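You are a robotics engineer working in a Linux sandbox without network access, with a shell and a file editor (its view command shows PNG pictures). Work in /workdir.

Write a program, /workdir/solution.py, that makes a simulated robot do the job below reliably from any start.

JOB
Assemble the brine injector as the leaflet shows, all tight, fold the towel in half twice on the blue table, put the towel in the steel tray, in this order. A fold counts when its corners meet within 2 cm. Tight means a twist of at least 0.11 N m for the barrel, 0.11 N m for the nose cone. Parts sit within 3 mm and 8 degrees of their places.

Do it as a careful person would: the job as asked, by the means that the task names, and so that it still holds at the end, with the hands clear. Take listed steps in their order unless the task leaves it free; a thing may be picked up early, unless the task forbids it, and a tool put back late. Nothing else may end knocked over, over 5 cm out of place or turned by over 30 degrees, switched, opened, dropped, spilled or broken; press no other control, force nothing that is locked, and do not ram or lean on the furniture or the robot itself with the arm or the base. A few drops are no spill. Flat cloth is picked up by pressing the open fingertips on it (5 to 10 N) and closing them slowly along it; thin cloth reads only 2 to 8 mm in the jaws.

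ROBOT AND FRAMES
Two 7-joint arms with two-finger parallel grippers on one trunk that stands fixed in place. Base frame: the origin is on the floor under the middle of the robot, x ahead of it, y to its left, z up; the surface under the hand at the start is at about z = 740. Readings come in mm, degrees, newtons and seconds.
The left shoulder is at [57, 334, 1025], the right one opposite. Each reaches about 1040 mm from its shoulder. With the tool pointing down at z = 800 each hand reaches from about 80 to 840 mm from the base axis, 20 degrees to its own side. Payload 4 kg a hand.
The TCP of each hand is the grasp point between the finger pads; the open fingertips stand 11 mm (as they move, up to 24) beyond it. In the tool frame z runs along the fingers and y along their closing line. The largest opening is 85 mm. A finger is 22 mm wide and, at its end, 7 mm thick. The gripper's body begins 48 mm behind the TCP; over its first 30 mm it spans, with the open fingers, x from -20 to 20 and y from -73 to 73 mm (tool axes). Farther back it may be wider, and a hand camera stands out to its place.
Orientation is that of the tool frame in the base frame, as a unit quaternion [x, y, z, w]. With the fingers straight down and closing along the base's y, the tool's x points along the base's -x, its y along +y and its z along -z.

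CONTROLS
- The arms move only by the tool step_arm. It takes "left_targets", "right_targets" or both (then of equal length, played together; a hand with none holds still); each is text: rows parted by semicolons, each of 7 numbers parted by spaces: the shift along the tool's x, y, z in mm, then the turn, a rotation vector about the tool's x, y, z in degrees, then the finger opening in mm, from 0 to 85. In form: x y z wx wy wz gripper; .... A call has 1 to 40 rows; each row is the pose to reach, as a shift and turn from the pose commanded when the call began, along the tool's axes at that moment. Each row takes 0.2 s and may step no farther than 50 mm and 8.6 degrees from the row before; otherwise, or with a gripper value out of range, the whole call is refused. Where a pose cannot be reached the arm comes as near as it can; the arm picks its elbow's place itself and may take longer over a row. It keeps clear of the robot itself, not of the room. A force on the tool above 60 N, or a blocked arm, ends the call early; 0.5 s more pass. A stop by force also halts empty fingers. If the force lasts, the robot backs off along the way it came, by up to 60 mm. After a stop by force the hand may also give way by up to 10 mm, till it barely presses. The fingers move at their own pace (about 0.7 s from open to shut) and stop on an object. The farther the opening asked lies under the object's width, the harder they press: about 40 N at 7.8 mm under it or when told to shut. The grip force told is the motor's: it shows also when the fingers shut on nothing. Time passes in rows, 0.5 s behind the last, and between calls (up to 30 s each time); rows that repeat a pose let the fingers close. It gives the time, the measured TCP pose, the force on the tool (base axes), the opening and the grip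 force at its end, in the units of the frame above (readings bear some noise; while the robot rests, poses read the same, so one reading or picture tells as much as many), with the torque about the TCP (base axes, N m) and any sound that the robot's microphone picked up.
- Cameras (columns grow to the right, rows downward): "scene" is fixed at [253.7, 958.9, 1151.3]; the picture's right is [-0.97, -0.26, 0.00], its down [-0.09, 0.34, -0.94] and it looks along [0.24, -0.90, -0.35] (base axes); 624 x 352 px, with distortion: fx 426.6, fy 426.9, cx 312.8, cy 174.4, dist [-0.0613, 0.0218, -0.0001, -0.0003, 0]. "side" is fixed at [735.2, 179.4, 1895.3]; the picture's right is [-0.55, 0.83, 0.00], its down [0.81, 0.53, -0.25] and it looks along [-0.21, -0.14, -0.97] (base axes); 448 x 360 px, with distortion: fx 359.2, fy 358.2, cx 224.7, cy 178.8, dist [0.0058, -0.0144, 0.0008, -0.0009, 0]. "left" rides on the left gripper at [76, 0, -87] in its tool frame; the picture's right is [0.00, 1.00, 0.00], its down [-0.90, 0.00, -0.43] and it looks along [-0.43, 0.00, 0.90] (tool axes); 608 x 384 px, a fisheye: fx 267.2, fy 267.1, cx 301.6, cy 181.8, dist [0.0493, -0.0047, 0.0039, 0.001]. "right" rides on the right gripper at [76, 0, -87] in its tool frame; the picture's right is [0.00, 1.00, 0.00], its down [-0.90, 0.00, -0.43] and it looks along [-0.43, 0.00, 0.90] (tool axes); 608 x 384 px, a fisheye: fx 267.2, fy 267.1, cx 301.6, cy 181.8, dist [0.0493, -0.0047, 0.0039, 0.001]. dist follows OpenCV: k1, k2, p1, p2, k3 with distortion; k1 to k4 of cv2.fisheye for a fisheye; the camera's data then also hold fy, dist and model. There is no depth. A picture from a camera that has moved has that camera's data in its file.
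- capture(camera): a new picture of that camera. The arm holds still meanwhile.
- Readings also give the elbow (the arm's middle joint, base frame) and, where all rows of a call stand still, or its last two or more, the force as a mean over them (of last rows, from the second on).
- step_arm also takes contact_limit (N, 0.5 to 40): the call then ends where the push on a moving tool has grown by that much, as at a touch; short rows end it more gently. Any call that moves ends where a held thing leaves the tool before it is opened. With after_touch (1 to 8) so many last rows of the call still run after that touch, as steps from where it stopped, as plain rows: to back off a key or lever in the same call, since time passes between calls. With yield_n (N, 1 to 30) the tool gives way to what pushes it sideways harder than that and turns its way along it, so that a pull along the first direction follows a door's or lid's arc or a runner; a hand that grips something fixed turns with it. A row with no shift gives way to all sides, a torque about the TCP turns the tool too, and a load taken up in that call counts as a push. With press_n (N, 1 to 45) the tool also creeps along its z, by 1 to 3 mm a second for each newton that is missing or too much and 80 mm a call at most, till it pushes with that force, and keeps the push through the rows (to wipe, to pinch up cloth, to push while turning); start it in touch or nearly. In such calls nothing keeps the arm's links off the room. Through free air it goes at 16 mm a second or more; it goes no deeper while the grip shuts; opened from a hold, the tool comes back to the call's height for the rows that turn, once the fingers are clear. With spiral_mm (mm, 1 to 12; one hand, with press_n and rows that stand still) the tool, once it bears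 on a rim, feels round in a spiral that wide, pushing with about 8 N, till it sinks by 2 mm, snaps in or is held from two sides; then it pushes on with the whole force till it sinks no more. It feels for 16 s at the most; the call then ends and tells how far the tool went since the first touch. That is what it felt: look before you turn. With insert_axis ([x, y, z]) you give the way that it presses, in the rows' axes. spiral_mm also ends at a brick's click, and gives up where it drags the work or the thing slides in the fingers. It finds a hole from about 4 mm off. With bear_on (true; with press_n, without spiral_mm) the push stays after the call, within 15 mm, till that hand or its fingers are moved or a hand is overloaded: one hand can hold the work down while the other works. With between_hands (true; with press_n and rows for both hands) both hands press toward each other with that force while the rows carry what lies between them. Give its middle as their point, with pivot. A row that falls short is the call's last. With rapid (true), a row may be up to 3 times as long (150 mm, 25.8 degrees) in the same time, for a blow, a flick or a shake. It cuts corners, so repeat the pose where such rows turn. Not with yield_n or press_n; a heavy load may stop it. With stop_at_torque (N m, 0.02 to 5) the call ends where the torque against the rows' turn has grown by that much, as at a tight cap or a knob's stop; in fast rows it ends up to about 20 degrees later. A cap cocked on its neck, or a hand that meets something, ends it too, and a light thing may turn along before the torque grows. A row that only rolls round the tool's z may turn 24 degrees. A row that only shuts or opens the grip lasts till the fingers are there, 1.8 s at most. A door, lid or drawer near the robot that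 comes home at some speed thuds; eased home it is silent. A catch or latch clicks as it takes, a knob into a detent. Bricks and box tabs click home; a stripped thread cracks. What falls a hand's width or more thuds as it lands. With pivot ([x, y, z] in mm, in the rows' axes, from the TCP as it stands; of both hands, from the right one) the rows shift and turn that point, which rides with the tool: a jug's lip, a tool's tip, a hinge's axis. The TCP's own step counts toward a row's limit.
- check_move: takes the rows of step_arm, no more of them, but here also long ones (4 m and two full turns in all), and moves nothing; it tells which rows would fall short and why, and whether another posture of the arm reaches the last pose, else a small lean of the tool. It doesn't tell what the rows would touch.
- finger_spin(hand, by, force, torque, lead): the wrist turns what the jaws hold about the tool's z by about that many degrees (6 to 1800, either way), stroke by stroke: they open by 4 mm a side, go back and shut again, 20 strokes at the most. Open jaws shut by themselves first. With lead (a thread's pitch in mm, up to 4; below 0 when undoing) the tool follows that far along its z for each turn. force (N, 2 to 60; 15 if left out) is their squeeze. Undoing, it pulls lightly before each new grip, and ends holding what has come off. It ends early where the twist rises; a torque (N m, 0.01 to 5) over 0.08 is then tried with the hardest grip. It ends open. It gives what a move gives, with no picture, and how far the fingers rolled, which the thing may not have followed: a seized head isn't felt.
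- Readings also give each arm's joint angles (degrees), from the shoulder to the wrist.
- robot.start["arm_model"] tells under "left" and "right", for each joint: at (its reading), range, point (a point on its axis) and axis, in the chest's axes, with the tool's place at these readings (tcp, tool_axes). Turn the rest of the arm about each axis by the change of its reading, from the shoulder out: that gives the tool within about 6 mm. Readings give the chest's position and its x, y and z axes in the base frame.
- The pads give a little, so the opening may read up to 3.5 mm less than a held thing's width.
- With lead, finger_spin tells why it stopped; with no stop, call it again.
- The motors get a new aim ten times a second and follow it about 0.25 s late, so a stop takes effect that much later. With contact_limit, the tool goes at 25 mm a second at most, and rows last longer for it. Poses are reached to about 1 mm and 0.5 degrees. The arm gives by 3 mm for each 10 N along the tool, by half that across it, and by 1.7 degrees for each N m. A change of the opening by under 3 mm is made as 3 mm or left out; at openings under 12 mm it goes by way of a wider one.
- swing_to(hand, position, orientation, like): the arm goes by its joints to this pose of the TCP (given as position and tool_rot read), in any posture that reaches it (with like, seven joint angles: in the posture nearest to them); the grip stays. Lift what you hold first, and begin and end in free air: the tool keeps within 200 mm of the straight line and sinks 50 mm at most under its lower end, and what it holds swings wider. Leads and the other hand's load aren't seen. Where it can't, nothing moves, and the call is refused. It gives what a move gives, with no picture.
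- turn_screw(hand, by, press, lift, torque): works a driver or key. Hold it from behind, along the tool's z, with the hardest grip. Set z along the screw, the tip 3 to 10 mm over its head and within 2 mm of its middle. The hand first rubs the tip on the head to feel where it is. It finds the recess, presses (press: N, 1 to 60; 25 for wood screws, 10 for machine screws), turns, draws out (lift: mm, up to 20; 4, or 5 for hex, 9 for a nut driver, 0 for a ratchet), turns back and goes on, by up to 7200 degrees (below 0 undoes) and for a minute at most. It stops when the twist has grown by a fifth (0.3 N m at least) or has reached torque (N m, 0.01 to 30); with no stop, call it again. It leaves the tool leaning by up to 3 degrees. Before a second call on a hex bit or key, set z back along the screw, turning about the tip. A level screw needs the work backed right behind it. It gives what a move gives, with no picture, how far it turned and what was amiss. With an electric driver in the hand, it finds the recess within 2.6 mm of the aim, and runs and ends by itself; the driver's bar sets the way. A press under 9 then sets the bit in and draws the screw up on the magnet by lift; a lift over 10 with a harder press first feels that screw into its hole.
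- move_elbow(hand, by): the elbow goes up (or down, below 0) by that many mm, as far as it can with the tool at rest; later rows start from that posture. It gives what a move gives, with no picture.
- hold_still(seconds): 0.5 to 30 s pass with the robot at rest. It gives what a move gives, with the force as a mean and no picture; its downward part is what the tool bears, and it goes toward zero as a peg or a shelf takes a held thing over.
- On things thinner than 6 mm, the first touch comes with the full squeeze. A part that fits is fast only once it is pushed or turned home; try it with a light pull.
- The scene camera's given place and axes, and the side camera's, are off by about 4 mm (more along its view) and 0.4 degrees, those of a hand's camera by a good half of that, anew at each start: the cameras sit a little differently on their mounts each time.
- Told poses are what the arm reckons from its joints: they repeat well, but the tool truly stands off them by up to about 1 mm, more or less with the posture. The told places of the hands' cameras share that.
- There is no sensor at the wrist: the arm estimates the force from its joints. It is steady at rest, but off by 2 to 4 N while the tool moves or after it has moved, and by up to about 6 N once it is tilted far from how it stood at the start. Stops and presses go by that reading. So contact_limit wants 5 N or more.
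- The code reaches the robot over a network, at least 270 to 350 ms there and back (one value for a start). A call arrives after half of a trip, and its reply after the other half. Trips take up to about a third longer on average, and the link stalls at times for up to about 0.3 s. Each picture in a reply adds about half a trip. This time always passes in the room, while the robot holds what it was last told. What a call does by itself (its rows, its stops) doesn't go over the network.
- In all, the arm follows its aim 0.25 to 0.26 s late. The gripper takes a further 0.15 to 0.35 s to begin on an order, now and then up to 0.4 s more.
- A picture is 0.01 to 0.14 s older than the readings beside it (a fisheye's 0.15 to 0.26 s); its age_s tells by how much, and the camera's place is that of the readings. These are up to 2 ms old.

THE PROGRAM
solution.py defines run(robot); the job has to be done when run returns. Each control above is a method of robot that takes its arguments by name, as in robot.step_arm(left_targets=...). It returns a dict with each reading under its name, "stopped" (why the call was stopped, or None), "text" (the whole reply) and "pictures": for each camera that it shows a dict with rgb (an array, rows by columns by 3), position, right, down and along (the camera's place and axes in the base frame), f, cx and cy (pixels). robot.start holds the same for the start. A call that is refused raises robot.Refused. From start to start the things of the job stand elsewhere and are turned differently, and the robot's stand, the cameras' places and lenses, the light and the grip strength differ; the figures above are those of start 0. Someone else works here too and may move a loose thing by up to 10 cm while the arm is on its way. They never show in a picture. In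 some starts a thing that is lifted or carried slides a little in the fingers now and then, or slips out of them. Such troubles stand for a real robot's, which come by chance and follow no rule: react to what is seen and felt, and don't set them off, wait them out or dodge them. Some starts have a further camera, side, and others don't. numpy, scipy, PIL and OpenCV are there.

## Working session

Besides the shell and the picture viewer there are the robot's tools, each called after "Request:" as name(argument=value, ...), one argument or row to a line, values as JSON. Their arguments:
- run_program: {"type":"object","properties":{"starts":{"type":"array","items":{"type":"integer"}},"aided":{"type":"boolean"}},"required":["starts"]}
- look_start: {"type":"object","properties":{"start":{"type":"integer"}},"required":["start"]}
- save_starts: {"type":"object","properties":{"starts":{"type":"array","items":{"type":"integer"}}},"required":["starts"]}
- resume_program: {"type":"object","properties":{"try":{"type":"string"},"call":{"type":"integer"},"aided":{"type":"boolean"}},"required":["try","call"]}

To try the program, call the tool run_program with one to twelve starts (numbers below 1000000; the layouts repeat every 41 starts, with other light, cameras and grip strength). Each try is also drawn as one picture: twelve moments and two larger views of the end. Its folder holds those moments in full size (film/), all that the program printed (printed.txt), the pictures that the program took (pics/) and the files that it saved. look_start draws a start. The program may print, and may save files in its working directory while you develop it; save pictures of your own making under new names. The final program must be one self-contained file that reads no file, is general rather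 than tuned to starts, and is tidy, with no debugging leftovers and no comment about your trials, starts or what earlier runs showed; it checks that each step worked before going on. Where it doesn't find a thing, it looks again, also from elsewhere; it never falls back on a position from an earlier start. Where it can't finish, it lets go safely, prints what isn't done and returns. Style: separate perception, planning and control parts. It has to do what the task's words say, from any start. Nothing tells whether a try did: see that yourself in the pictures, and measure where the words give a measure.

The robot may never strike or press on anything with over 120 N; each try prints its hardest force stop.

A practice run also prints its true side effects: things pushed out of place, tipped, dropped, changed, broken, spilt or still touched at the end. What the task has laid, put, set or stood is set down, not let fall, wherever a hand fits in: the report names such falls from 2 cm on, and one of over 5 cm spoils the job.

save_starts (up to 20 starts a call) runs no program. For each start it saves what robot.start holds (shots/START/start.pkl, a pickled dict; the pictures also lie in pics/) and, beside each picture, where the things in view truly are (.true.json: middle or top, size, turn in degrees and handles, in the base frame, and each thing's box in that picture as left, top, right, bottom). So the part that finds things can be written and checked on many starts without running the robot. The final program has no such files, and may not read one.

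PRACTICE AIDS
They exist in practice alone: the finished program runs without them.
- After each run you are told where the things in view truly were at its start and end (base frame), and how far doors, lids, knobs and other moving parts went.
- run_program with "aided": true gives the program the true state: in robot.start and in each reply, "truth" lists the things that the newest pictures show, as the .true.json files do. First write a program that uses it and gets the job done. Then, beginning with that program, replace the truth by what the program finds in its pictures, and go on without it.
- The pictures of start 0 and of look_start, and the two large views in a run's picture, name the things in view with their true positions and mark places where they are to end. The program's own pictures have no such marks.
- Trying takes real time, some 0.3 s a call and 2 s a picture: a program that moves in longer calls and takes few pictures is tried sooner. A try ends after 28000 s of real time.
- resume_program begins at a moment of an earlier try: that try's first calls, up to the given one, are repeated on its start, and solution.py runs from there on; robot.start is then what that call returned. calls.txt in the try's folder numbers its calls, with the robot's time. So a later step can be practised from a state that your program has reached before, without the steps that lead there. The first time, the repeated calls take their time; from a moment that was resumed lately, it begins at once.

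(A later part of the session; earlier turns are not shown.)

Request:
run_program(
  starts=[7,18,12,48,79,38,40,63,32,22,59,53],
  aided=true,
)

```text
start 7: the program ran to its end; ended at 541 s after 128 calls; force stops 0; side effects: in towel is still touched; picture: runs/018_start7/film.png
truly, at the start (base frame, mm): plunger middle [762.0, 447.0, 809.0], turned -80.0 degrees; dose collar middle [620.0, 544.0, 747.0], turned -168.0 degrees; return spring middle [539.0, 464.0, 764.0], turned -61.0 degrees; winged cap middle [544.0, 224.0, 747.0], turned 17.0 degrees; piston middle [443.0, 242.0, 749.0], turned 37.0 degrees; barrel middle [399.0, 459.0, 756.0], turned 81.0 degrees; nose cone middle [589.0, 372.0, 766.0], turned -24.0 degrees; needle middle [704.0, 404.0, 781.0], turned -80.0 degrees; needle guard middle [521.0, 412.0, 757.0], turned 84.0 degrees; wide nozzle middle [811.0, 431.0, 747.0], turned -112.0 degrees; towel middle [587.0, 17.0, 759.0], its own corners [[602.0, 77.0, 743.0], [671.0, -45.0, 751.0], [540.0, -7.0, 806.0], [481.0, 109.0, 744.0]], 31% lying open; blue table top [730.0, 25.0, 740.0], turned -90.0 degrees; tray top [563.0, -287.0, 744.0], turned -115.0 degrees; drying board middle [639.0, 426.0, 755.0], turned -80.0 degrees
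truly, at the end (base frame, mm): plunger middle [762.0, 447.0, 809.0], turned -80.0 degrees; dose collar middle [620.0, 544.0, 747.0], turned -168.0 degrees; return spring middle [539.0, 464.0, 764.0], turned -61.0 degrees; winged cap middle [544.0, 224.0, 747.0], turned 17.0 degrees; piston middle [443.0, 242.0, 749.0], turned 37.0 degrees; barrel middle [399.0, 459.0, 756.0], turned 81.0 degrees; nose cone middle [589.0, 372.0, 766.0], turned -24.0 degrees; needle middle [704.0, 404.0, 781.0], turned -80.0 degrees; needle guard middle [521.0, 412.0, 757.0], turned 84.0 degrees; wide nozzle middle [811.0, 431.0, 747.0], turned -112.0 degrees; towel middle [553.0, 25.0, 747.0], its own corners [[642.0, -81.0, 741.0], [637.0, -76.0, 743.0], [614.0, 126.0, 743.0], [613.0, 128.0, 741.0]], 32% lying open; blue table top [730.0, 25.0, 740.0], turned -90.0 degrees; tray top [563.0, -287.0, 744.0], turned -115.0 degrees; leaflet middle [878.0, 49.0, 873.0], turned -101.0 degrees; steel tray middle [563.0, -287.0, 752.0], turned -115.0 degrees; drying board middle [639.0, 426.0, 755.0], turned -80.0 degrees
At the towel: step_arm was refused: the controller broke the call off; the robot may have moved
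At the towel: step_arm was refused: the controller broke the call off; the robot may have moved
time up

start 18: the program ran to its end; ended at 222 s after 100 calls; force stops 0; side effects: in towel on the floor; picture: runs/018_start18/film.png
truly, at the start (base frame, mm): plunger middle [665.0, 370.0, 809.0], turned -90.0 degrees; dose collar middle [356.0, 406.0, 747.0], turned -173.0 degrees; return spring middle [561.0, 413.0, 764.0], turned -79.0 degrees; winged cap middle [369.0, 148.0, 747.0], turned 86.0 degrees; piston middle [595.0, 223.0, 761.0], turned -47.0 degrees; barrel middle [745.0, 383.0, 756.0], turned -119.0 degrees; nose cone middle [490.0, 178.0, 756.0], turned 85.0 degrees; needle middle [600.0, 337.0, 781.0], turned -90.0 degrees; needle guard middle [396.0, 440.0, 754.0], turned 157.0 degrees; wide nozzle middle [610.0, 449.0, 748.0], turned 132.0 degrees; towel middle [565.0, -27.0, 762.0], its own corners [[583.0, 18.0, 751.0], [651.0, -81.0, 747.0], [565.0, -43.0, 771.0], [494.0, 74.0, 742.0]], 24% lying open; blue table top [680.0, -25.0, 740.0], turned -90.0 degrees; tray top [499.0, -411.0, 744.0], turned -81.0 degrees; drying board middle [540.0, 370.0, 755.0], turned -90.0 degrees
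truly, at the end (base frame, mm): plunger middle [665.0, 370.0, 809.0], turned -90.0 degrees; dose collar middle [356.0, 406.0, 747.0], turned -173.0 degrees; return spring middle [561.0, 413.0, 764.0], turned -79.0 degrees; winged cap middle [369.0, 148.0, 747.0], turned 86.0 degrees; piston middle [595.0, 223.0, 761.0], turned -47.0 degrees; barrel middle [745.0, 383.0, 756.0], turned -119.0 degrees; nose cone middle [490.0, 178.0, 756.0], turned 85.0 degrees; needle middle [600.0, 337.0, 781.0], turned -90.0 degrees; needle guard middle [396.0, 440.0, 754.0], turned 157.0 degrees; wide nozzle middle [610.0, 449.0, 748.0], turned 132.0 degrees; towel middle [316.0, -66.0, 16.0], its own corners [[343.0, -141.0, 27.0], [304.0, -20.0, 1.0], [468.0, 5.0, 24.0], [277.0, -15.0, 50.0]], 27% lying open; blue table top [680.0, -25.0, 740.0], turned -90.0 degrees; tray top [499.0, -411.0, 744.0], turned -81.0 degrees; drying board middle [540.0, 370.0, 755.0], turned -90.0 degrees; steel tray middle [499.0, -411.0, 752.0], turned -81.0 degrees; leaflet middle [809.0, 66.0, 873.0], turned -91.0 degrees
FAIL <run_path>.Failure: the towel is not to be found

start 12: the program ran to its end; ended at 542 s after 202 calls; force stops 0; side effects: none; picture: runs/018_start12/film.png
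truly, at the start (base frame, mm): plunger middle [520.0, 321.0, 809.0], turned -84.0 degrees; dose collar middle [264.0, 434.0, 747.0], turned 6.0 degrees; return spring middle [383.0, 32.0, 754.0], turned -42.0 degrees; winged cap middle [489.0, 469.0, 747.0], turned 14.0 degrees; piston middle [271.0, 114.0, 749.0], turned 86.0 degrees; barrel middle [407.0, 450.0, 756.0], turned -113.0 degrees; nose cone middle [306.0, 292.0, 766.0], turned 43.0 degrees; needle middle [458.0, 282.0, 781.0], turned -84.0 degrees; needle guard middle [465.0, 170.0, 759.0], turned -9.0 degrees; wide nozzle middle [575.0, 295.0, 747.0], turned 4.0 degrees; towel middle [354.0, -110.0, 759.0], its own corners [[349.0, -50.0, 747.0], [441.0, -103.0, 783.0], [328.0, -131.0, 786.0], [245.0, -59.0, 744.0]], 25% lying open; blue table top [530.0, -75.0, 740.0], turned -90.0 degrees; tray top [490.0, -496.0, 744.0], turned -88.0 degrees; drying board middle [395.0, 309.0, 755.0], turned -84.0 degrees; leaflet middle [727.0, -86.0, 873.0], turned -84.0 degrees
truly, at the end (base frame, mm): plunger middle [520.0, 321.0, 809.0], turned -84.0 degrees; dose collar middle [264.0, 434.0, 747.0], turned 6.0 degrees; return spring middle [233.0, 29.0, 746.0], turned -57.0 degrees; winged cap middle [489.0, 469.0, 747.0], turned 14.0 degrees; piston middle [271.0, 114.0, 749.0], turned 86.0 degrees; barrel middle [407.0, 450.0, 756.0], turned -113.0 degrees; nose cone middle [306.0, 292.0, 766.0], turned 43.0 degrees; needle middle [458.0, 282.0, 781.0], turned -84.0 degrees; needle guard middle [465.0, 170.0, 759.0], turned -9.0 degrees; wide nozzle middle [575.0, 295.0, 747.0], turned 4.0 degrees; towel middle [394.0, -101.0, 748.0], its own corners [[473.0, -168.0, 752.0], [471.0, -162.0, 747.0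], [488.0, -171.0, 741.0], [465.0, -130.0, 741.0]], 26% lying open; blue table top [530.0, -75.0, 740.0], turned -90.0 degrees; tray top [490.0, -496.0, 744.0], turned -88.0 degrees; leaflet middle [727.0, -86.0, 873.0], turned -84.0 degrees; drying board middle [395.0, 309.0, 755.0], turned -84.0 degrees; steel tray middle [490.0, -496.0, 752.0], turned -88.0 degrees
time up

start 48: the program ran to its end; ended at 542 s after 136 calls; force stops 2, the hardest at 69 N; side effects: none; picture: runs/018_start48/film.png
truly, at the start (base frame, mm): plunger middle [762.0, 447.0, 809.0], turned -80.0 degrees; dose collar middle [620.0, 544.0, 747.0], turned -168.0 degrees; return spring middle [539.0, 464.0, 764.0], turned -61.0 degrees; winged cap middle [544.0, 224.0, 747.0], turned 17.0 degrees; piston middle [443.0, 242.0, 749.0], turned 37.0 degrees; barrel middle [399.0, 459.0, 756.0], turned 81.0 degrees; nose cone middle [589.0, 372.0, 766.0], turned -24.0 degrees; needle middle [704.0, 404.0, 781.0], turned -80.0 degrees; needle guard middle [521.0, 413.0, 757.0], turned 84.0 degrees; wide nozzle middle [811.0, 431.0, 747.0], turned -112.0 degrees; towel middle [587.0, 17.0, 759.0], its own corners [[602.0, 77.0, 743.0], [671.0, -45.0, 751.0], [540.0, -7.0, 806.0], [481.0, 109.0, 744.0]], 31% lying open; blue table top [730.0, 25.0, 740.0], turned -90.0 degrees; tray top [563.0, -287.0, 744.0], turned -115.0 degrees; drying board middle [639.0, 426.0, 755.0], turned -80.0 degrees; steel tray middle [563.0, -287.0, 752.0], turned -115.0 degrees
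truly, at the end (base frame, mm): plunger middle [762.0, 447.0, 809.0], turned -80.0 degrees; dose collar middle [620.0, 544.0, 747.0], turned -168.0 degrees; return spring middle [539.0, 464.0, 764.0], turned -61.0 degrees; winged cap middle [544.0, 224.0, 747.0], turned 17.0 degrees; piston middle [443.0, 242.0, 749.0], turned 37.0 degrees; barrel middle [399.0, 459.0, 756.0], turned 81.0 degrees; nose cone middle [589.0, 372.0, 766.0], turned -24.0 degrees; needle middle [704.0, 404.0, 781.0], turned -80.0 degrees; needle guard middle [521.0, 413.0, 757.0], turned 84.0 degrees; wide nozzle middle [811.0, 431.0, 747.0], turned -112.0 degrees; towel middle [548.0, 25.0, 745.0], its own corners [[623.0, -98.0, 749.0], [624.0, -96.0, 742.0], [621.0, 150.0, 741.0], [625.0, 154.0, 742.0]], 41% lying open; blue table top [730.0, 25.0, 740.0], turned -90.0 degrees; tray top [563.0, -287.0, 744.0], turned -115.0 degrees; leaflet middle [878.0, 49.0, 873.0], turned -101.0 degrees; steel tray middle [563.0, -287.0, 752.0], turned -115.0 degrees; drying board middle [639.0, 426.0, 755.0], turned -80.0 degrees
At the towel: step_arm was refused: the controller broke the call off; the robot may have moved
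time up

start 79: the program ran to its end; ended at 542 s after 114 calls; force stops 0; side effects: in towel is still touched; picture: runs/018_start79/film.png
truly, at the start (base frame, mm): plunger middle [665.0, 320.0, 809.0], turned -90.0 degrees; dose collar middle [724.0, 344.0, 747.0], turned -104.0 degrees; return spring middle [433.0, 300.0, 764.0], turned -101.0 degrees; winged cap middle [511.0, 145.0, 747.0], turned -88.0 degrees; piston middle [463.0, 445.0, 749.0], turned 53.0 degrees; barrel middle [431.0, 175.0, 756.0], turned 49.0 degrees; nose cone middle [444.0, 111.0, 756.0], turned -132.0 degrees; needle middle [600.0, 287.0, 781.0], turned -90.0 degrees; needle guard middle [457.0, 360.0, 757.0], turned 81.0 degrees; wide nozzle middle [628.0, 421.0, 747.0], turned 103.0 degrees; towel middle [522.0, -133.0, 760.0], its own corners [[553.0, -83.0, 744.0], [608.0, -177.0, 752.0], [527.0, -188.0, 805.0], [440.0, -9.0, 743.0]], 32% lying open; blue table top [680.0, -75.0, 740.0], turned -90.0 degrees; tray top [522.0, -474.0, 744.0], turned -71.0 degrees; drying board middle [540.0, 320.0, 755.0], turned -90.0 degrees
truly, at the end (base frame, mm): plunger middle [665.0, 320.0, 809.0], turned -90.0 degrees; dose collar middle [724.0, 344.0, 747.0], turned -104.0 degrees; return spring middle [433.0, 300.0, 764.0], turned -101.0 degrees; winged cap middle [511.0, 145.0, 747.0], turned -88.0 degrees; piston middle [463.0, 445.0, 749.0], turned 53.0 degrees; barrel middle [431.0, 175.0, 756.0], turned 49.0 degrees; nose cone middle [444.0, 111.0, 756.0], turned -132.0 degrees; needle middle [600.0, 287.0, 781.0], turned -90.0 degrees; needle guard middle [457.0, 360.0, 757.0], turned 81.0 degrees; wide nozzle middle [628.0, 421.0, 747.0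], turned 103.0 degrees; towel middle [544.0, -68.0, 746.0], its own corners [[653.0, -159.0, 747.0], [648.0, -147.0, 752.0], [611.0, 55.0, 747.0], [613.0, 48.0, 742.0]], 39% lying open; blue table top [680.0, -75.0, 740.0], turned -90.0 degrees; tray top [522.0, -474.0, 744.0], turned -71.0 degrees; leaflet middle [851.0, -91.0, 873.0], turned -77.0 degrees; steel tray middle [522.0, -474.0, 752.0], turned -71.0 degrees; drying board middle [540.0, 320.0, 755.0], turned -90.0 degrees
At the towel: step_arm was refused: the controller broke the call off; the robot may have moved
At the towel: step_arm was refused: the controller broke the call off; the robot may have moved
time up

start 38: the program ran to its end; ended at 567 s after 121 calls; force stops 0; side effects: in towel is still touched; picture: runs/018_start38/film.png
truly, at the start (base frame, mm): plunger middle [665.0, 320.0, 809.0], turned -90.0 degrees; dose collar middle [724.0, 344.0, 747.0], turned -104.0 degrees; return spring middle [433.0, 300.0, 764.0], turned -101.0 degrees; winged cap middle [511.0, 145.0, 747.0], turned -88.0 degrees; piston middle [463.0, 445.0, 749.0], turned 53.0 degrees; barrel middle [430.0, 175.0, 756.0], turned 49.0 degrees; nose cone middle [444.0, 111.0, 756.0], turned -132.0 degrees; needle middle [600.0, 287.0, 781.0], turned -90.0 degrees; needle guard middle [457.0, 360.0, 757.0], turned 81.0 degrees; wide nozzle middle [628.0, 422.0, 747.0], turned 103.0 degrees; towel middle [522.0, -133.0, 760.0], its own corners [[553.0, -83.0, 744.0], [608.0, -177.0, 752.0], [527.0, -187.0, 805.0], [440.0, -9.0, 743.0]], 32% lying open; blue table top [680.0, -75.0, 740.0], turned -90.0 degrees; tray top [522.0, -473.0, 744.0], turned -71.0 degrees; drying board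 middle [540.0, 320.0, 755.0], turned -90.0 degrees
truly, at the end (base frame, mm): plunger middle [665.0, 320.0, 809.0], turned -90.0 degrees; dose collar middle [724.0, 344.0, 747.0], turned -104.0 degrees; return spring middle [433.0, 300.0, 764.0], turned -101.0 degrees; winged cap middle [511.0, 145.0, 747.0], turned -88.0 degrees; piston middle [463.0, 445.0, 749.0], turned 53.0 degrees; barrel middle [430.0, 175.0, 756.0], turned 49.0 degrees; nose cone middle [444.0, 111.0, 756.0], turned -132.0 degrees; needle middle [600.0, 287.0, 781.0], turned -90.0 degrees; needle guard middle [457.0, 360.0, 757.0], turned 81.0 degrees; wide nozzle middle [628.0, 422.0, 747.0], turned 103.0 degrees; towel middle [546.0, -128.0, 747.0], its own corners [[644.0, -196.0, 759.0], [646.0, -193.0, 750.0], [622.0, -27.0, 741.0], [625.0, -37.0, 742.0]], 35% lying open; blue table top [680.0, -75.0, 740.0], turned -90.0 degrees; tray top [522.0, -473.0, 744.0], turned -71.0 degrees; leaflet middle [851.0, -91.0, 873.0], turned -77.0 degrees; steel tray middle [522.0, -473.0, 752.0], turned -71.0 degrees; drying board middle [540.0, 320.0, 755.0], turned -90.0 degrees
At the towel: step_arm was refused: the controller broke the call off; the robot may have moved
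time up

start 40: the program ran to its end; ended at 543 s after 255 calls; force stops 0; side effects: in towel is still touched; picture: runs/018_start40/film.png
truly, at the start (base frame, mm): plunger middle [715.0, 320.0, 809.0], turned -90.0 degrees; dose collar middle [681.0, 423.0, 747.0], turned -32.0 degrees; return spring middle [749.0, 212.0, 754.0], turned -153.0 degrees; winged cap middle [434.0, 491.0, 747.0], turned -85.0 degrees; piston middle [627.0, 463.0, 749.0], turned -171.0 degrees; barrel middle [439.0, 173.0, 756.0], turned 24.0 degrees; nose cone middle [516.0, 427.0, 756.0], turned 55.0 degrees; needle middle [650.0, 287.0, 781.0], turned -90.0 degrees; needle guard middle [438.0, 216.0, 747.0], turned -107.0 degrees; wide nozzle middle [777.0, 365.0, 747.0], turned 64.0 degrees; towel middle [559.0, -154.0, 758.0], its own corners [[570.0, -99.0, 743.0], [666.0, -157.0, 778.0], [572.0, -191.0, 789.0], [439.0, -90.0, 743.0]], 28% lying open; blue table top [730.0, -75.0, 740.0], turned -90.0 degrees; tray top [592.0, -382.0, 744.0], turned -102.0 degrees; drying board middle [590.0, 320.0, 755.0], turned -90.0 degrees
truly, at the end (base frame, mm): plunger middle [715.0, 320.0, 809.0], turned -90.0 degrees; dose collar middle [681.0, 423.0, 747.0], turned -32.0 degrees; return spring middle [749.0, 212.0, 754.0], turned -153.0 degrees; winged cap middle [434.0, 491.0, 747.0], turned -85.0 degrees; piston middle [627.0, 463.0, 749.0], turned -171.0 degrees; barrel middle [439.0, 173.0, 756.0], turned 24.0 degrees; nose cone middle [516.0, 427.0, 756.0], turned 55.0 degrees; needle middle [650.0, 287.0, 781.0], turned -90.0 degrees; needle guard middle [438.0, 216.0, 747.0], turned -107.0 degrees; wide nozzle middle [777.0, 365.0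, 747.0], turned 64.0 degrees; towel middle [550.0, -526.0, 869.0], its own corners [[593.0, -585.0, 825.0], [596.0, -590.0, 825.0], [595.0, -551.0, 804.0], [604.0, -563.0, 810.0]], 11% lying open; blue table top [730.0, -75.0, 740.0], turned -90.0 degrees; tray top [591.0, -396.0, 744.0], turned -103.0 degrees; steel tray middle [591.0, -396.0, 752.0], turned -103.0 degrees; drying board middle [590.0, 320.0, 755.0], turned -90.0 degrees
stowed at 313, gap 6
stowed at 408, gap 11
time up

start 63: the program ran to its end; ended at 545 s after 114 calls; force stops 0; side effects: none; picture: runs/018_start63/film.png
truly, at the start (base frame, mm): plunger middle [715.0, 320.0, 809.0], turned -90.0 degrees; dose collar middle [464.0, 424.0, 747.0], turned -110.0 degrees; return spring middle [395.0, 281.0, 754.0], turned -19.0 degrees; winged cap middle [789.0, 470.0, 747.0], turned -94.0 degrees; piston middle [460.0, 347.0, 759.0], turned 88.0 degrees; barrel middle [429.0, 212.0, 756.0], turned -19.0 degrees; nose cone middle [596.0, 152.0, 763.0], turned -87.0 degrees; needle middle [650.0, 287.0, 781.0], turned -90.0 degrees; needle guard middle [545.0, 412.0, 747.0], turned -53.0 degrees; wide nozzle middle [779.0, 288.0, 747.0], turned -153.0 degrees; towel middle [564.0, -115.0, 759.0], its own corners [[568.0, -46.0, 748.0], [674.0, -169.0, 741.0], [567.0, -161.0, 801.0], [441.0, -77.0, 743.0]], 29% lying open; blue table top [730.0, -75.0, 740.0], turned -90.0 degrees; tray top [676.0, -450.0, 744.0], turned -105.0 degrees; drying board middle [590.0, 320.0, 755.0], turned -90.0 degrees
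truly, at the end (base frame, mm): plunger middle [715.0, 320.0, 809.0], turned -90.0 degrees; dose collar middle [464.0, 424.0, 747.0], turned -110.0 degrees; return spring middle [395.0, 281.0, 754.0], turned -19.0 degrees; winged cap middle [789.0, 470.0, 747.0], turned -94.0 degrees; piston middle [460.0, 347.0, 759.0], turned 88.0 degrees; barrel middle [429.0, 212.0, 756.0], turned -19.0 degrees; nose cone middle [596.0, 152.0, 763.0], turned -87.0 degrees; needle middle [650.0, 287.0, 781.0], turned -90.0 degrees; needle guard middle [545.0, 412.0, 747.0], turned -53.0 degrees; wide nozzle middle [779.0, 288.0, 747.0], turned -153.0 degrees; towel middle [566.0, -141.0, 746.0], its own corners [[659.0, -252.0, 745.0], [646.0, -256.0, 744.0], [657.0, -32.0, 743.0], [649.0, -14.0, 744.0]], 42% lying open; blue table top [730.0, -75.0, 740.0], turned -90.0 degrees; tray top [680.0, -451.0, 744.0], turned -106.0 degrees; leaflet middle [838.0, 31.0, 873.0], turned -91.0 degrees; steel tray middle [680.0, -451.0, 752.0], turned -106.0 degrees
At the towel: step_arm was refused: the controller broke the call off; the robot may have moved
At the towel: step_arm was refused: the controller broke the call off; the robot may have moved
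time up

start 32: the program ran to its end; ended at 543 s after 182 calls; force stops 0; side effects: in towel is still touched; picture: runs/018_start32/film.png
truly, at the start (base frame, mm): plunger middle [715.0, 320.0, 809.0], turned -90.0 degrees; dose collar middle [433.0, 219.0, 747.0], turned -30.0 degrees; return spring middle [757.0, 471.0, 754.0], turned -175.0 degrees; winged cap middle [499.0, 167.0, 747.0], turned 58.0 degrees; piston middle [810.0, 233.0, 749.0], turned -20.0 degrees; barrel middle [837.0, 422.0, 757.0], turned -135.0 degrees; nose cone middle [531.0, 408.0, 756.0], turned -88.0 degrees; needle middle [650.0, 287.0, 781.0], turned -90.0 degrees; needle guard middle [728.0, 421.0, 747.0], turned -49.0 degrees; wide nozzle middle [548.0, 304.0, 757.0], turned 21.0 degrees; towel middle [568.0, -129.0, 757.0], its own corners [[587.0, -81.0, 741.0], [639.0, -197.0, 748.0], [557.0, -155.0, 795.0], [485.0, -13.0, 745.0]], 29% lying open; blue table top [730.0, -75.0, 740.0], turned -90.0 degrees; tray top [573.0, -376.0, 744.0], turned -98.0 degrees; drying board middle [590.0, 320.0, 755.0], turned -90.0 degrees; steel tray middle [573.0, -376.0, 752.0], turned -98.0 degrees
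truly, at the end (base frame, mm): plunger middle [715.0, 320.0, 809.0], turned -90.0 degrees; dose collar middle [433.0, 219.0, 747.0], turned -30.0 degrees; return spring middle [757.0, 471.0, 754.0], turned -175.0 degrees; winged cap middle [499.0, 167.0, 747.0], turned 58.0 degrees; piston middle [810.0, 233.0, 749.0], turned -20.0 degrees; barrel middle [837.0, 422.0, 757.0], turned -135.0 degrees; nose cone middle [531.0, 408.0, 756.0], turned -88.0 degrees; needle middle [650.0, 287.0, 781.0], turned -90.0 degrees; needle guard middle [728.0, 421.0, 747.0], turned -49.0 degrees; wide nozzle middle [548.0, 304.0, 757.0], turned 21.0 degrees; towel middle [580.0, -106.0, 743.0], its own corners [[740.0, -202.0, 767.0], [416.0, -250.0, 741.0], [409.0, 40.0, 741.0], [705.0, 36.0, 745.0]], 83% lying open; blue table top [730.0, -75.0, 740.0], turned -90.0 degrees; tray top [574.0, -382.0, 744.0], turned -97.0 degrees; steel tray middle [574.0, -382.0, 752.0], turned -97.0 degrees; drying board middle [590.0, 320.0, 755.0], turned -90.0 degrees
time up

start 22: the program ran to its end; ended at 566 s after 120 calls; force stops 0; side effects: in towel is still touched; picture: runs/018_start22/film.png
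truly, at the start (base frame, mm): plunger middle [715.0, 320.0, 809.0], turned -90.0 degrees; dose collar middle [464.0, 424.0, 747.0], turned -110.0 degrees; return spring middle [395.0, 281.0, 754.0], turned -19.0 degrees; winged cap middle [789.0, 470.0, 747.0], turned -94.0 degrees; piston middle [460.0, 347.0, 759.0], turned 88.0 degrees; barrel middle [429.0, 212.0, 756.0], turned -19.0 degrees; nose cone middle [596.0, 152.0, 763.0], turned -87.0 degrees; needle middle [650.0, 287.0, 781.0], turned -90.0 degrees; needle guard middle [545.0, 412.0, 747.0], turned -53.0 degrees; wide nozzle middle [779.0, 288.0, 747.0], turned -153.0 degrees; towel middle [564.0, -115.0, 759.0], its own corners [[568.0, -46.0, 748.0], [674.0, -169.0, 741.0], [567.0, -161.0, 801.0], [441.0, -77.0, 743.0]], 29% lying open; blue table top [730.0, -75.0, 740.0], turned -90.0 degrees; tray top [676.0, -450.0, 744.0], turned -105.0 degrees; drying board middle [590.0, 320.0, 755.0], turned -90.0 degrees; steel tray middle [676.0, -450.0, 752.0], turned -105.0 degrees; leaflet middle [838.0, 31.0, 873.0], turned -91.0 degrees
truly, at the end (base frame, mm): plunger middle [715.0, 320.0, 809.0], turned -90.0 degrees; dose collar middle [464.0, 424.0, 747.0], turned -110.0 degrees; return spring middle [395.0, 281.0, 754.0], turned -19.0 degrees; winged cap middle [789.0, 470.0, 747.0], turned -94.0 degrees; piston middle [460.0, 347.0, 759.0], turned 88.0 degrees; barrel middle [429.0, 212.0, 756.0], turned -19.0 degrees; nose cone middle [596.0, 152.0, 763.0], turned -87.0 degrees; needle middle [650.0, 287.0, 781.0], turned -90.0 degrees; needle guard middle [545.0, 412.0, 747.0], turned -53.0 degrees; wide nozzle middle [779.0, 288.0, 747.0], turned -153.0 degrees; towel middle [564.0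, -108.0, 748.0], its own corners [[654.0, -149.0, 753.0], [655.0, -154.0, 746.0], [655.0, -33.0, 741.0], [651.0, -42.0, 746.0]], 29% lying open; blue table top [730.0, -75.0, 740.0], turned -90.0 degrees; leaflet middle [838.0, 31.0, 873.0], turned -91.0 degrees; steel tray middle [676.0, -450.0, 752.0], turned -105.0 degrees; drying board middle [590.0, 320.0, 755.0], turned -90.0 degrees
At the towel: step_arm was refused: the controller broke the call off; the robot may have moved
At the towel: step_arm was refused: the controller broke the call off; the robot may have moved
At the towel: step_arm was refused: the controller broke the call off; the robot may have moved
time up

start 59: the program ran to its end; ended at 561 s after 173 calls; force stops 0; side effects: in towel is still touched; picture: runs/018_start59/film.png
truly, at the start (base frame, mm): plunger middle [665.0, 370.0, 809.0], turned -90.0 degrees; dose collar middle [356.0, 406.0, 747.0], turned -173.0 degrees; return spring middle [561.0, 413.0, 764.0], turned -79.0 degrees; winged cap middle [369.0, 148.0, 747.0], turned 86.0 degrees; piston middle [595.0, 223.0, 761.0], turned -47.0 degrees; barrel middle [745.0, 383.0, 756.0], turned -119.0 degrees; nose cone middle [490.0, 179.0, 756.0], turned 85.0 degrees; needle middle [600.0, 337.0, 781.0], turned -90.0 degrees; needle guard middle [396.0, 440.0, 754.0], turned 157.0 degrees; wide nozzle middle [610.0, 449.0, 748.0], turned 132.0 degrees; towel middle [565.0, -27.0, 762.0], its own corners [[583.0, 18.0, 751.0], [651.0, -81.0, 747.0], [565.0, -43.0, 771.0], [494.0, 74.0, 742.0]], 24% lying open; blue table top [680.0, -25.0, 740.0], turned -90.0 degrees; tray top [499.0, -411.0, 744.0], turned -81.0 degrees; drying board middle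 [540.0, 370.0, 755.0], turned -90.0 degrees; steel tray middle [499.0, -411.0, 752.0], turned -81.0 degrees; leaflet middle [809.0, 66.0, 873.0], turned -91.0 degrees
truly, at the end (base frame, mm): plunger middle [665.0, 370.0, 809.0], turned -90.0 degrees; dose collar middle [356.0, 406.0, 747.0], turned -173.0 degrees; return spring middle [561.0, 413.0, 764.0], turned -79.0 degrees; winged cap middle [369.0, 151.0, 747.0], turned 86.0 degrees; piston middle [595.0, 223.0, 761.0], turned -47.0 degrees; barrel middle [745.0, 383.0, 756.0], turned -119.0 degrees; nose cone middle [490.0, 179.0, 756.0], turned 85.0 degrees; needle middle [600.0, 337.0, 781.0], turned -90.0 degrees; needle guard middle [396.0, 440.0, 754.0], turned 157.0 degrees; wide nozzle middle [610.0, 449.0, 748.0], turned 132.0 degrees; towel middle [511.0, -53.0, 747.0], its own corners [[603.0, 58.0, 741.0], [602.0, 43.0, 743.0], [572.0, -177.0, 741.0], [601.0, -163.0, 741.0]], 41% lying open; blue table top [680.0, -25.0, 740.0], turned -90.0 degrees; tray top [499.0, -411.0, 744.0], turned -81.0 degrees; leaflet middle [809.0, 66.0, 873.0], turned -91.0 degrees; steel tray middle [499.0, -411.0, 752.0], turned -81.0 degrees; drying board middle [540.0, 370.0, 755.0], turned -90.0 degrees
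time up

start 53: the program ran to its end; ended at 544 s after 235 calls; force stops 0; side effects: in towel is still touched; picture: runs/018_start53/film.png
truly, at the start (base frame, mm): plunger middle [520.0, 321.0, 809.0], turned -84.0 degrees; dose collar middle [264.0, 434.0, 747.0], turned 6.0 degrees; return spring middle [383.0, 32.0, 754.0], turned -42.0 degrees; winged cap middle [489.0, 469.0, 747.0], turned 14.0 degrees; piston middle [271.0, 114.0, 749.0], turned 86.0 degrees; barrel middle [407.0, 450.0, 756.0], turned -113.0 degrees; nose cone middle [306.0, 292.0, 766.0], turned 43.0 degrees; needle middle [458.0, 282.0, 781.0], turned -84.0 degrees; needle guard middle [465.0, 170.0, 759.0], turned -9.0 degrees; wide nozzle middle [575.0, 295.0, 747.0], turned 4.0 degrees; towel middle [354.0, -110.0, 759.0], its own corners [[349.0, -50.0, 747.0], [441.0, -103.0, 783.0], [328.0, -131.0, 786.0], [245.0, -59.0, 744.0]], 25% lying open; blue table top [530.0, -75.0, 740.0], turned -90.0 degrees; tray top [490.0, -496.0, 744.0], turned -88.0 degrees; drying board middle [395.0, 309.0, 755.0], turned -84.0 degrees; leaflet middle [727.0, -86.0, 873.0], turned -84.0 degrees
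truly, at the end (base frame, mm): plunger middle [520.0, 321.0, 809.0], turned -84.0 degrees; dose collar middle [264.0, 434.0, 747.0], turned 6.0 degrees; return spring middle [383.0, 32.0, 754.0], turned -42.0 degrees; winged cap middle [489.0, 469.0, 747.0], turned 14.0 degrees; piston middle [271.0, 114.0, 749.0], turned 86.0 degrees; barrel middle [407.0, 450.0, 756.0], turned -113.0 degrees; nose cone middle [306.0, 292.0, 766.0], turned 43.0 degrees; needle middle [458.0, 282.0, 781.0], turned -84.0 degrees; needle guard middle [465.0, 170.0, 759.0], turned -9.0 degrees; wide nozzle middle [575.0, 295.0, 747.0], turned 4.0 degrees; towel middle [444.0, -111.0, 752.0], its own corners [[484.0, -26.0, 742.0], [490.0, -29.0, 743.0], [489.0, -23.0, 745.0], [477.0, -25.0, 748.0]], 15% lying open; blue table top [530.0, -75.0, 740.0], turned -90.0 degrees; tray top [490.0, -496.0, 744.0], turned -88.0 degrees; leaflet middle [727.0, -86.0, 873.0], turned -84.0 degrees; drying board middle [395.0, 309.0, 755.0], turned -84.0 degrees; steel tray middle [490.0, -496.0, 752.0], turned -88.0 degrees
stowed at 469, gap 16
time up
```

```bash
cd /workdir && for s in 7 18 12 48 79 38 40 63 32 22 59 53; do echo "== $s"; grep -h "SQ\|PRINT\|VARIANT" runs/018_start$s/log.txt | cut -c1-220; done
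```

```text
== 7
VARIANT 18
PRINT fold 1  seen True true 10 in 0.00
PRINT At the towel: step_arm was refused: the controller broke the call off; the robot may have moved
PRINT fold 1  seen False true 7 in 0.00
PRINT At the towel: step_arm was refused: the controller broke the call off; the robot may have moved
PRINT fold 1  seen False true 7 in 0.00
PRINT time up
== 18
VARIANT 26
PRINT FAIL <run_path>.Failure: the towel is not to be found
== 12
VARIANT 10
PRINT fold 1  seen False true 44 in 0.00
PRINT fold 1  seen True true 16 in 0.00
PRINT fold 2  seen False true 24 in 0.00
SQ before table rect 162 193 t=498 gap 24 (  3  17  9) ( 12  21  5) (  0  -1  1) ( 20   7  1) mid 75 94 top 36.0 tray [490.0, -496.0, 752.0]
SQ pat 29 t=511 gap 23 ( 17  13  9) ( 24  18  4) ( 14  -3  1) ( 33   5  1) mid 80 95 top 34.0 tray [490.0, -496.0, 752.0]
SQ pat 15 t=522 gap 21 ( 17  13 12) ( 23  18  6) ( 14  -1  3) ( 33   6  1) mid 80 95 top 34.0 tray [490.0, -496.0, 752.0]
PRINT fold 2  seen False true 21 in 0.00
SQ before table rect 161 192 t=527 gap 21 (  4  14 12) ( 10  18  6) (  0  -0  3) ( 19   6  1) mid 73 92 top 34.0 tray [490.0, -496.0, 752.0]
SQ pat 30 t=540 gap 47 ( 11  11 12) ( 17  13  7) (  8  -4  1) ( 49  20  1) mid 76 92 top 34.0 tray [490.0, -496.0, 752.0]
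PRINT time up
== 48
VARIANT 18
PRINT fold 1  seen True true 6 in 0.00
PRINT At the towel: step_arm was refused: the controller broke the call off; the robot may have moved
PRINT fold 1  seen False true 6 in 0.00
PRINT fold 1  seen False true 6 in 0.00
PRINT fold 1  seen False true 6 in 0.00
PRINT time up
== 79
VARIANT 18
PRINT fold 1  seen True true 8 in 0.00
PRINT fold 1  seen True true 8 in 0.00
PRINT At the towel: step_arm was refused: the controller broke the call off; the robot may have moved
PRINT fold 1  seen False true 9 in 0.00
PRINT At the towel: step_arm was refused: the controller broke the call off; the robot may have moved
PRINT fold 1  seen False true 8 in 0.00
PRINT time up
== 38
VARIANT 18
PRINT fold 1  seen True true 1 in 0.00
PRINT At the towel: step_arm was refused: the controller broke the call off; the robot may have moved
PRINT fold 1  seen False true 5 in 0.00
PRINT fold 1  seen False true 14 in 0.00
PRINT fold 1  seen False true 10 in 0.00
PRINT time up
== 40
VARIANT 10
PRINT fold 1  seen True true 3 in 0.00
PRINT fold 2  seen True true 9 in 0.00
SQ before table rect 152 185 t=218 gap 9 ( -1   1  7) (  3   0  8) (  6   5  1) ( -0   8  1) mid 73 85 top 31.0 tray [592.0, -382.0, 752.0]
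SQ pat 19 t=228 gap 8 ( 12  -0  8) ( 15  -1  8) ( 18   4  1) ( 13   7  1) mid 79 88 top 30.0 tray [592.0, -382.0, 752.0]
SQ pat 15 t=240 gap 7 ( 12  11  7) ( 15   9  8) ( 18  13  1) ( 13  16  1) mid 82 95 top 31.0 tray [592.0, -382.0, 752.0]
PRINT fold 2  seen True true 7 in 0.00
PRINT fold 2 stowed seen True true 7 in 1.00
SQ before tray rect 132 184 t=287 gap 7 ( -0   1 14) (  1   1 15) ( -3   7  5) ( -4   6  7) mid 61 87 top 42.0 tray [592.0, -382.0, 752.0]
SQ pat 22 t=298 gap 7 ( 23  -0 13) ( 25   0 14) ( 20   5  5) ( 20   5  7) mid 73 94 top 40.0 tray [592.0, -382.0, 752.0]
SQ pat 15 t=310 gap 6 ( 23  10 13) ( 24  11 14) ( 19  13  5) ( 19  13  7) mid 76 101 top 40.0 tray [592.0, -382.0, 752.0]
PRINT fold 2 stowed seen True true 6 in 1.00
PRINT stowed at 313, gap 6
PRINT fold 2  seen False true 13 in 0.00
PRINT fold 2 stowed seen True true 12 in 1.00
SQ before tray rect 125 182 t=382 gap 12 (  3   1 12) (  1   4 14) ( -6   9  5) ( -4   7  5) mid 56 91 top 49.0 tray [592.0, -382.0, 752.0]
SQ pat 22 t=393 gap 12 ( 27   1 13) ( 25   3 14) ( 18   9  5) ( 19   6  5) mid 66 96 top 48.0 tray [592.0, -382.0, 752.0]
SQ pat 15 t=404 gap 11 ( 26  11 13) ( 24  11 15) ( 17  16  5) ( 18  13  5) mid 67 104 top 46.0 tray [591.0, -382.0, 752.0]
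PRINT fold 2 stowed seen True true 11 in 1.00
PRINT stowed at 408, gap 11
PRINT fold 2  seen False true 27 in 0.00
SQ before table rect 129 187 t=440 gap 27 (  7   2 10) (  5   4 12) ( -8  24  1) ( -0   9  1) mid 63 88 top 46.0 tray [591.0, -396.0, 752.0]
SQ pat 12 t=451 gap 25 ( 16   1 10) ( 14   4 11) (  4  23  1) (  9   9  1) mid 68 91 top 44.0 tray [591.0, -396.0, 752.0]
SQ pat 15 t=462 gap 19 ( 15   7  9) ( 14   7 11) (  3  22  2) (  8  11  1) mid 68 93 top 43.0 tray [591.0, -396.0, 752.0]
PRINT fold 2  seen False true 19 in 0.00
SQ before table rect 133 185 t=466 gap 19 (  4   3  9) (  3   3 11) ( -7  19  2) ( -3   7  1) mid 61 86 top 43.0 tray [591.0, -396.0, 752.0]
SQ pat 30 t=478 gap 19 ( 36  -2  9) ( 35  -2 11) ( 25  14  1) ( 29   2  1) mid 75 92 top 43.0 tray [591.0, -396.0, 752.0]
SQ pat 25 t=490 gap 19 ( 35   6  9) ( 36   2 11) ( 24  17  1) ( 27   7  1) mid 76 95 top 42.0 tray [591.0, -396.0, 752.0]
PRINT fold 2  seen False true 19 in 0.00
SQ before table rect 135 184 t=493 gap 19 (  2   6  9) (  2   2 11) ( -6  19  1) ( -5   9  1) mid 60 85 top 42.0 tray [591.0, -396.0, 752.0]
SQ pat 40 t=505 gap 20 ( 44  -2  8) ( 46  -4  9) ( 35  12  1) ( 37   4  1) mid 79 92 top 42.0 tray [591.0, -396.0, 752.0]
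SQ pat 32 t=518 gap 18 ( 45   5 11) ( 48  -2 11) ( 37  13  1) ( 40   4  1) mid 80 93 top 41.0 tray [591.0, -396.0, 752.0]
PRINT fold 2  seen False true 18 in 0.00
PRINT time up
== 63
VARIANT 26
PRINT fold 1  seen True true 13 in 0.00
PRINT fold 1  seen True true 12 in 0.00
PRINT At the towel: step_arm was refused: the controller broke the call off; the robot may have moved
PRINT fold 1  seen False true 10 in 0.00
PRINT At the towel: step_arm was refused: the controller broke the call off; the robot may have moved
PRINT fold 1  seen False true 13 in 0.00
PRINT fold 1  seen False true 20 in 0.00
PRINT time up
== 32
VARIANT 18
PRINT time up
== 22
VARIANT 26
PRINT fold 1  seen True true 3 in 0.00
PRINT fold 1  seen True true 9 in 0.00
PRINT At the towel: step_arm was refused: the controller broke the call off; the robot may have moved
PRINT fold 1  seen False true 7 in 0.00
PRINT At the towel: step_arm was refused: the controller broke the call off; the robot may have moved
PRINT fold 1  seen False true 12 in 0.00
PRINT At the towel: step_arm was refused: the controller broke the call off; the robot may have moved
PRINT time up
== 59
VARIANT 26
PRINT fold 1  seen False true 53 in 0.00
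PRINT fold 1  seen False true 34 in 0.00
PRINT time up
== 53
VARIANT 10
PRINT fold 1  seen True true 5 in 0.00
PRINT fold 2  seen True true 13 in 0.00
SQ before table rect 159 183 t=316 gap 13 ( 11   0  7) (  2   9  4) ( -1   2  6) (  9   1 11) mid 74 86 top 27.0 tray [490.0, -496.0, 752.0]
SQ pat 26 t=327 gap 11 ( 12  -1  5) (  5   7  3) (  4   2  4) ( 11   1 12) mid 76 86 top 27.0 tray [490.0, -496.0, 752.0]
SQ pat 15 t=339 gap 11 ( 12  13  5) (  3  19  3) (  3  14  5) ( 11  14 13) mid 79 94 top 27.0 tray [490.0, -496.0, 752.0]
PRINT fold 2  seen True true 11 in 0.00
PRINT fold 2 stowed seen True true 13 in 1.00
SQ before tray rect 147 184 t=386 gap 13 (  5   4  8) ( -1  10  8) ( -2   5 10) ( 11   3 14) mid 72 88 top 29.0 tray [490.0, -496.0, 752.0]
SQ pat 22 t=398 gap 14 ( 13   2  7) (  9   7  8) (  9   3 10) ( 21   1 15) mid 77 89 top 29.0 tray [490.0, -496.0, 752.0]
SQ pat 15 t=410 gap 15 ( 13  13  8) (  8  16  9) (  8  12 11) ( 21  10 15) mid 80 95 top 29.0 tray [490.0, -496.0, 752.0]
PRINT fold 2 stowed seen True true 15 in 1.00
SQ before tray rect 148 185 t=413 gap 15 (  4   6  8) ( -2  10  9) ( -1   6 11) ( 12   4 15) mid 72 87 top 29.0 tray [490.0, -496.0, 752.0]
SQ pat 30 t=425 gap 14 ( 10   3  6) (  6   5  7) (  4   2  9) ( 18   1 14) mid 75 88 top 29.0 tray [490.0, -496.0, 752.0]
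SQ pat 25 t=437 gap 15 (  9  16  7) (  2  19  7) (  3  15  9) ( 17  14 14) mid 77 97 top 29.0 tray [490.0, -496.0, 752.0]
PRINT fold 2 stowed seen True true 15 in 0.89
SQ before tray rect 149 186 t=440 gap 15 (  5   5  7) ( -2   8  7) ( -1   5  9) ( 13   4 14) mid 71 88 top 29.0 tray [490.0, -496.0, 752.0]
SQ pat 40 t=453 gap 14 ( 12  -0  6) (  6   2  7) (  6  -1  9) ( 20  -2 13) mid 75 86 top 28.0 tray [490.0, -496.0, 752.0]
SQ pat 32 t=466 gap 16 ( 10   5  6) (  5   3  8) (  6   1  9) ( 21   0 11) mid 75 87 top 28.0 tray [490.0, -496.0, 752.0]
PRINT fold 2 stowed seen True true 16 in 0.94
PRINT stowed at 469, gap 16
PRINT fold 2  seen False true 14 in 0.00
SQ before table rect 138 185 t=505 gap 14 (  2   3  2) ( -3   6  3) ( -1   2  4) ( 11   2  8) mid 70 85 top 28.0 tray [490.0, -496.0, 752.0]
SQ pat 12 t=516 gap 14 (  4   2  2) ( -0   6  3) (  2  -1  4) ( 12   1 10) mid 71 85 top 28.0 tray [490.0, -496.0, 744.0]
SQ pat 15 t=528 gap 13 (  4   5  2) ( -0   7  2) (  1   1  4) ( 12   3 10) mid 72 87 top 26.0 tray [490.0, -496.0, 744.0]
PRINT fold 2  seen True true 13 in 0.00
PRINT time up
```

```bash
cd /workdir && cat tools/tl.sh; for s in 7 48 79 38 63 22; do echo "== $s"; grep -n -i -B3 -A3 "broke\|refus" runs/018_start$s/calls.txt | cut -c1-260 | head -40; done
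```

```text
#!/bin/bash
# tl.sh RUN START... : one line for each handling of the towel
R=$1; shift
for s in "$@"; do echo "== $s"; python - "$R" "$s" <<'PY'
import sys,re
out=''
for l in open(f'/workdir/runs/{sys.argv[1]}_start{sys.argv[2]}/log.txt'):
    l=l.strip()
    if l.startswith('LOOK'):
        print(out); m=re.match(r'LOOK t=(\d+) folds (\d) area (\S+) rect (.*?) weaves \[(.*?)\] own.*open (\S+) top (\S+) gaps (\[.*?\])',l)
        out='t%s f%s a%s r%s %s o%s g%s'%(m[1],m[2],m[3],m[4],re.sub(r'[\[\] ]','',m[5].split('), (')[0]),m[6],m[8].replace(' ','') if m[2]!='0' else '') if m else l[:100]
    elif l.startswith('PLAN'): out+=' | '+re.sub(r"\[\('.*",'',re.sub(r'PLAN \S+ optcost|fold \[\] ','',l)).replace('  ',' ')+'/'.join(x[0]+p for x,p in re.findall(r"\('(\w+)'.*?\], (\d+)\)",l))
    elif l.startswith('DRAW'): a=l.split(' ',3); out+=' '+a[2][0]+a[3].replace(' ','')
    elif l.startswith('TAUT'): out+=' taut'+l.split()[2]
    elif l.startswith(('PRINT','VARIANT','FAIL')): out+=' ## '+l[:80]
print(out)
PY
done
== 7
== 48
== 79
== 38
== 63
== 22
```

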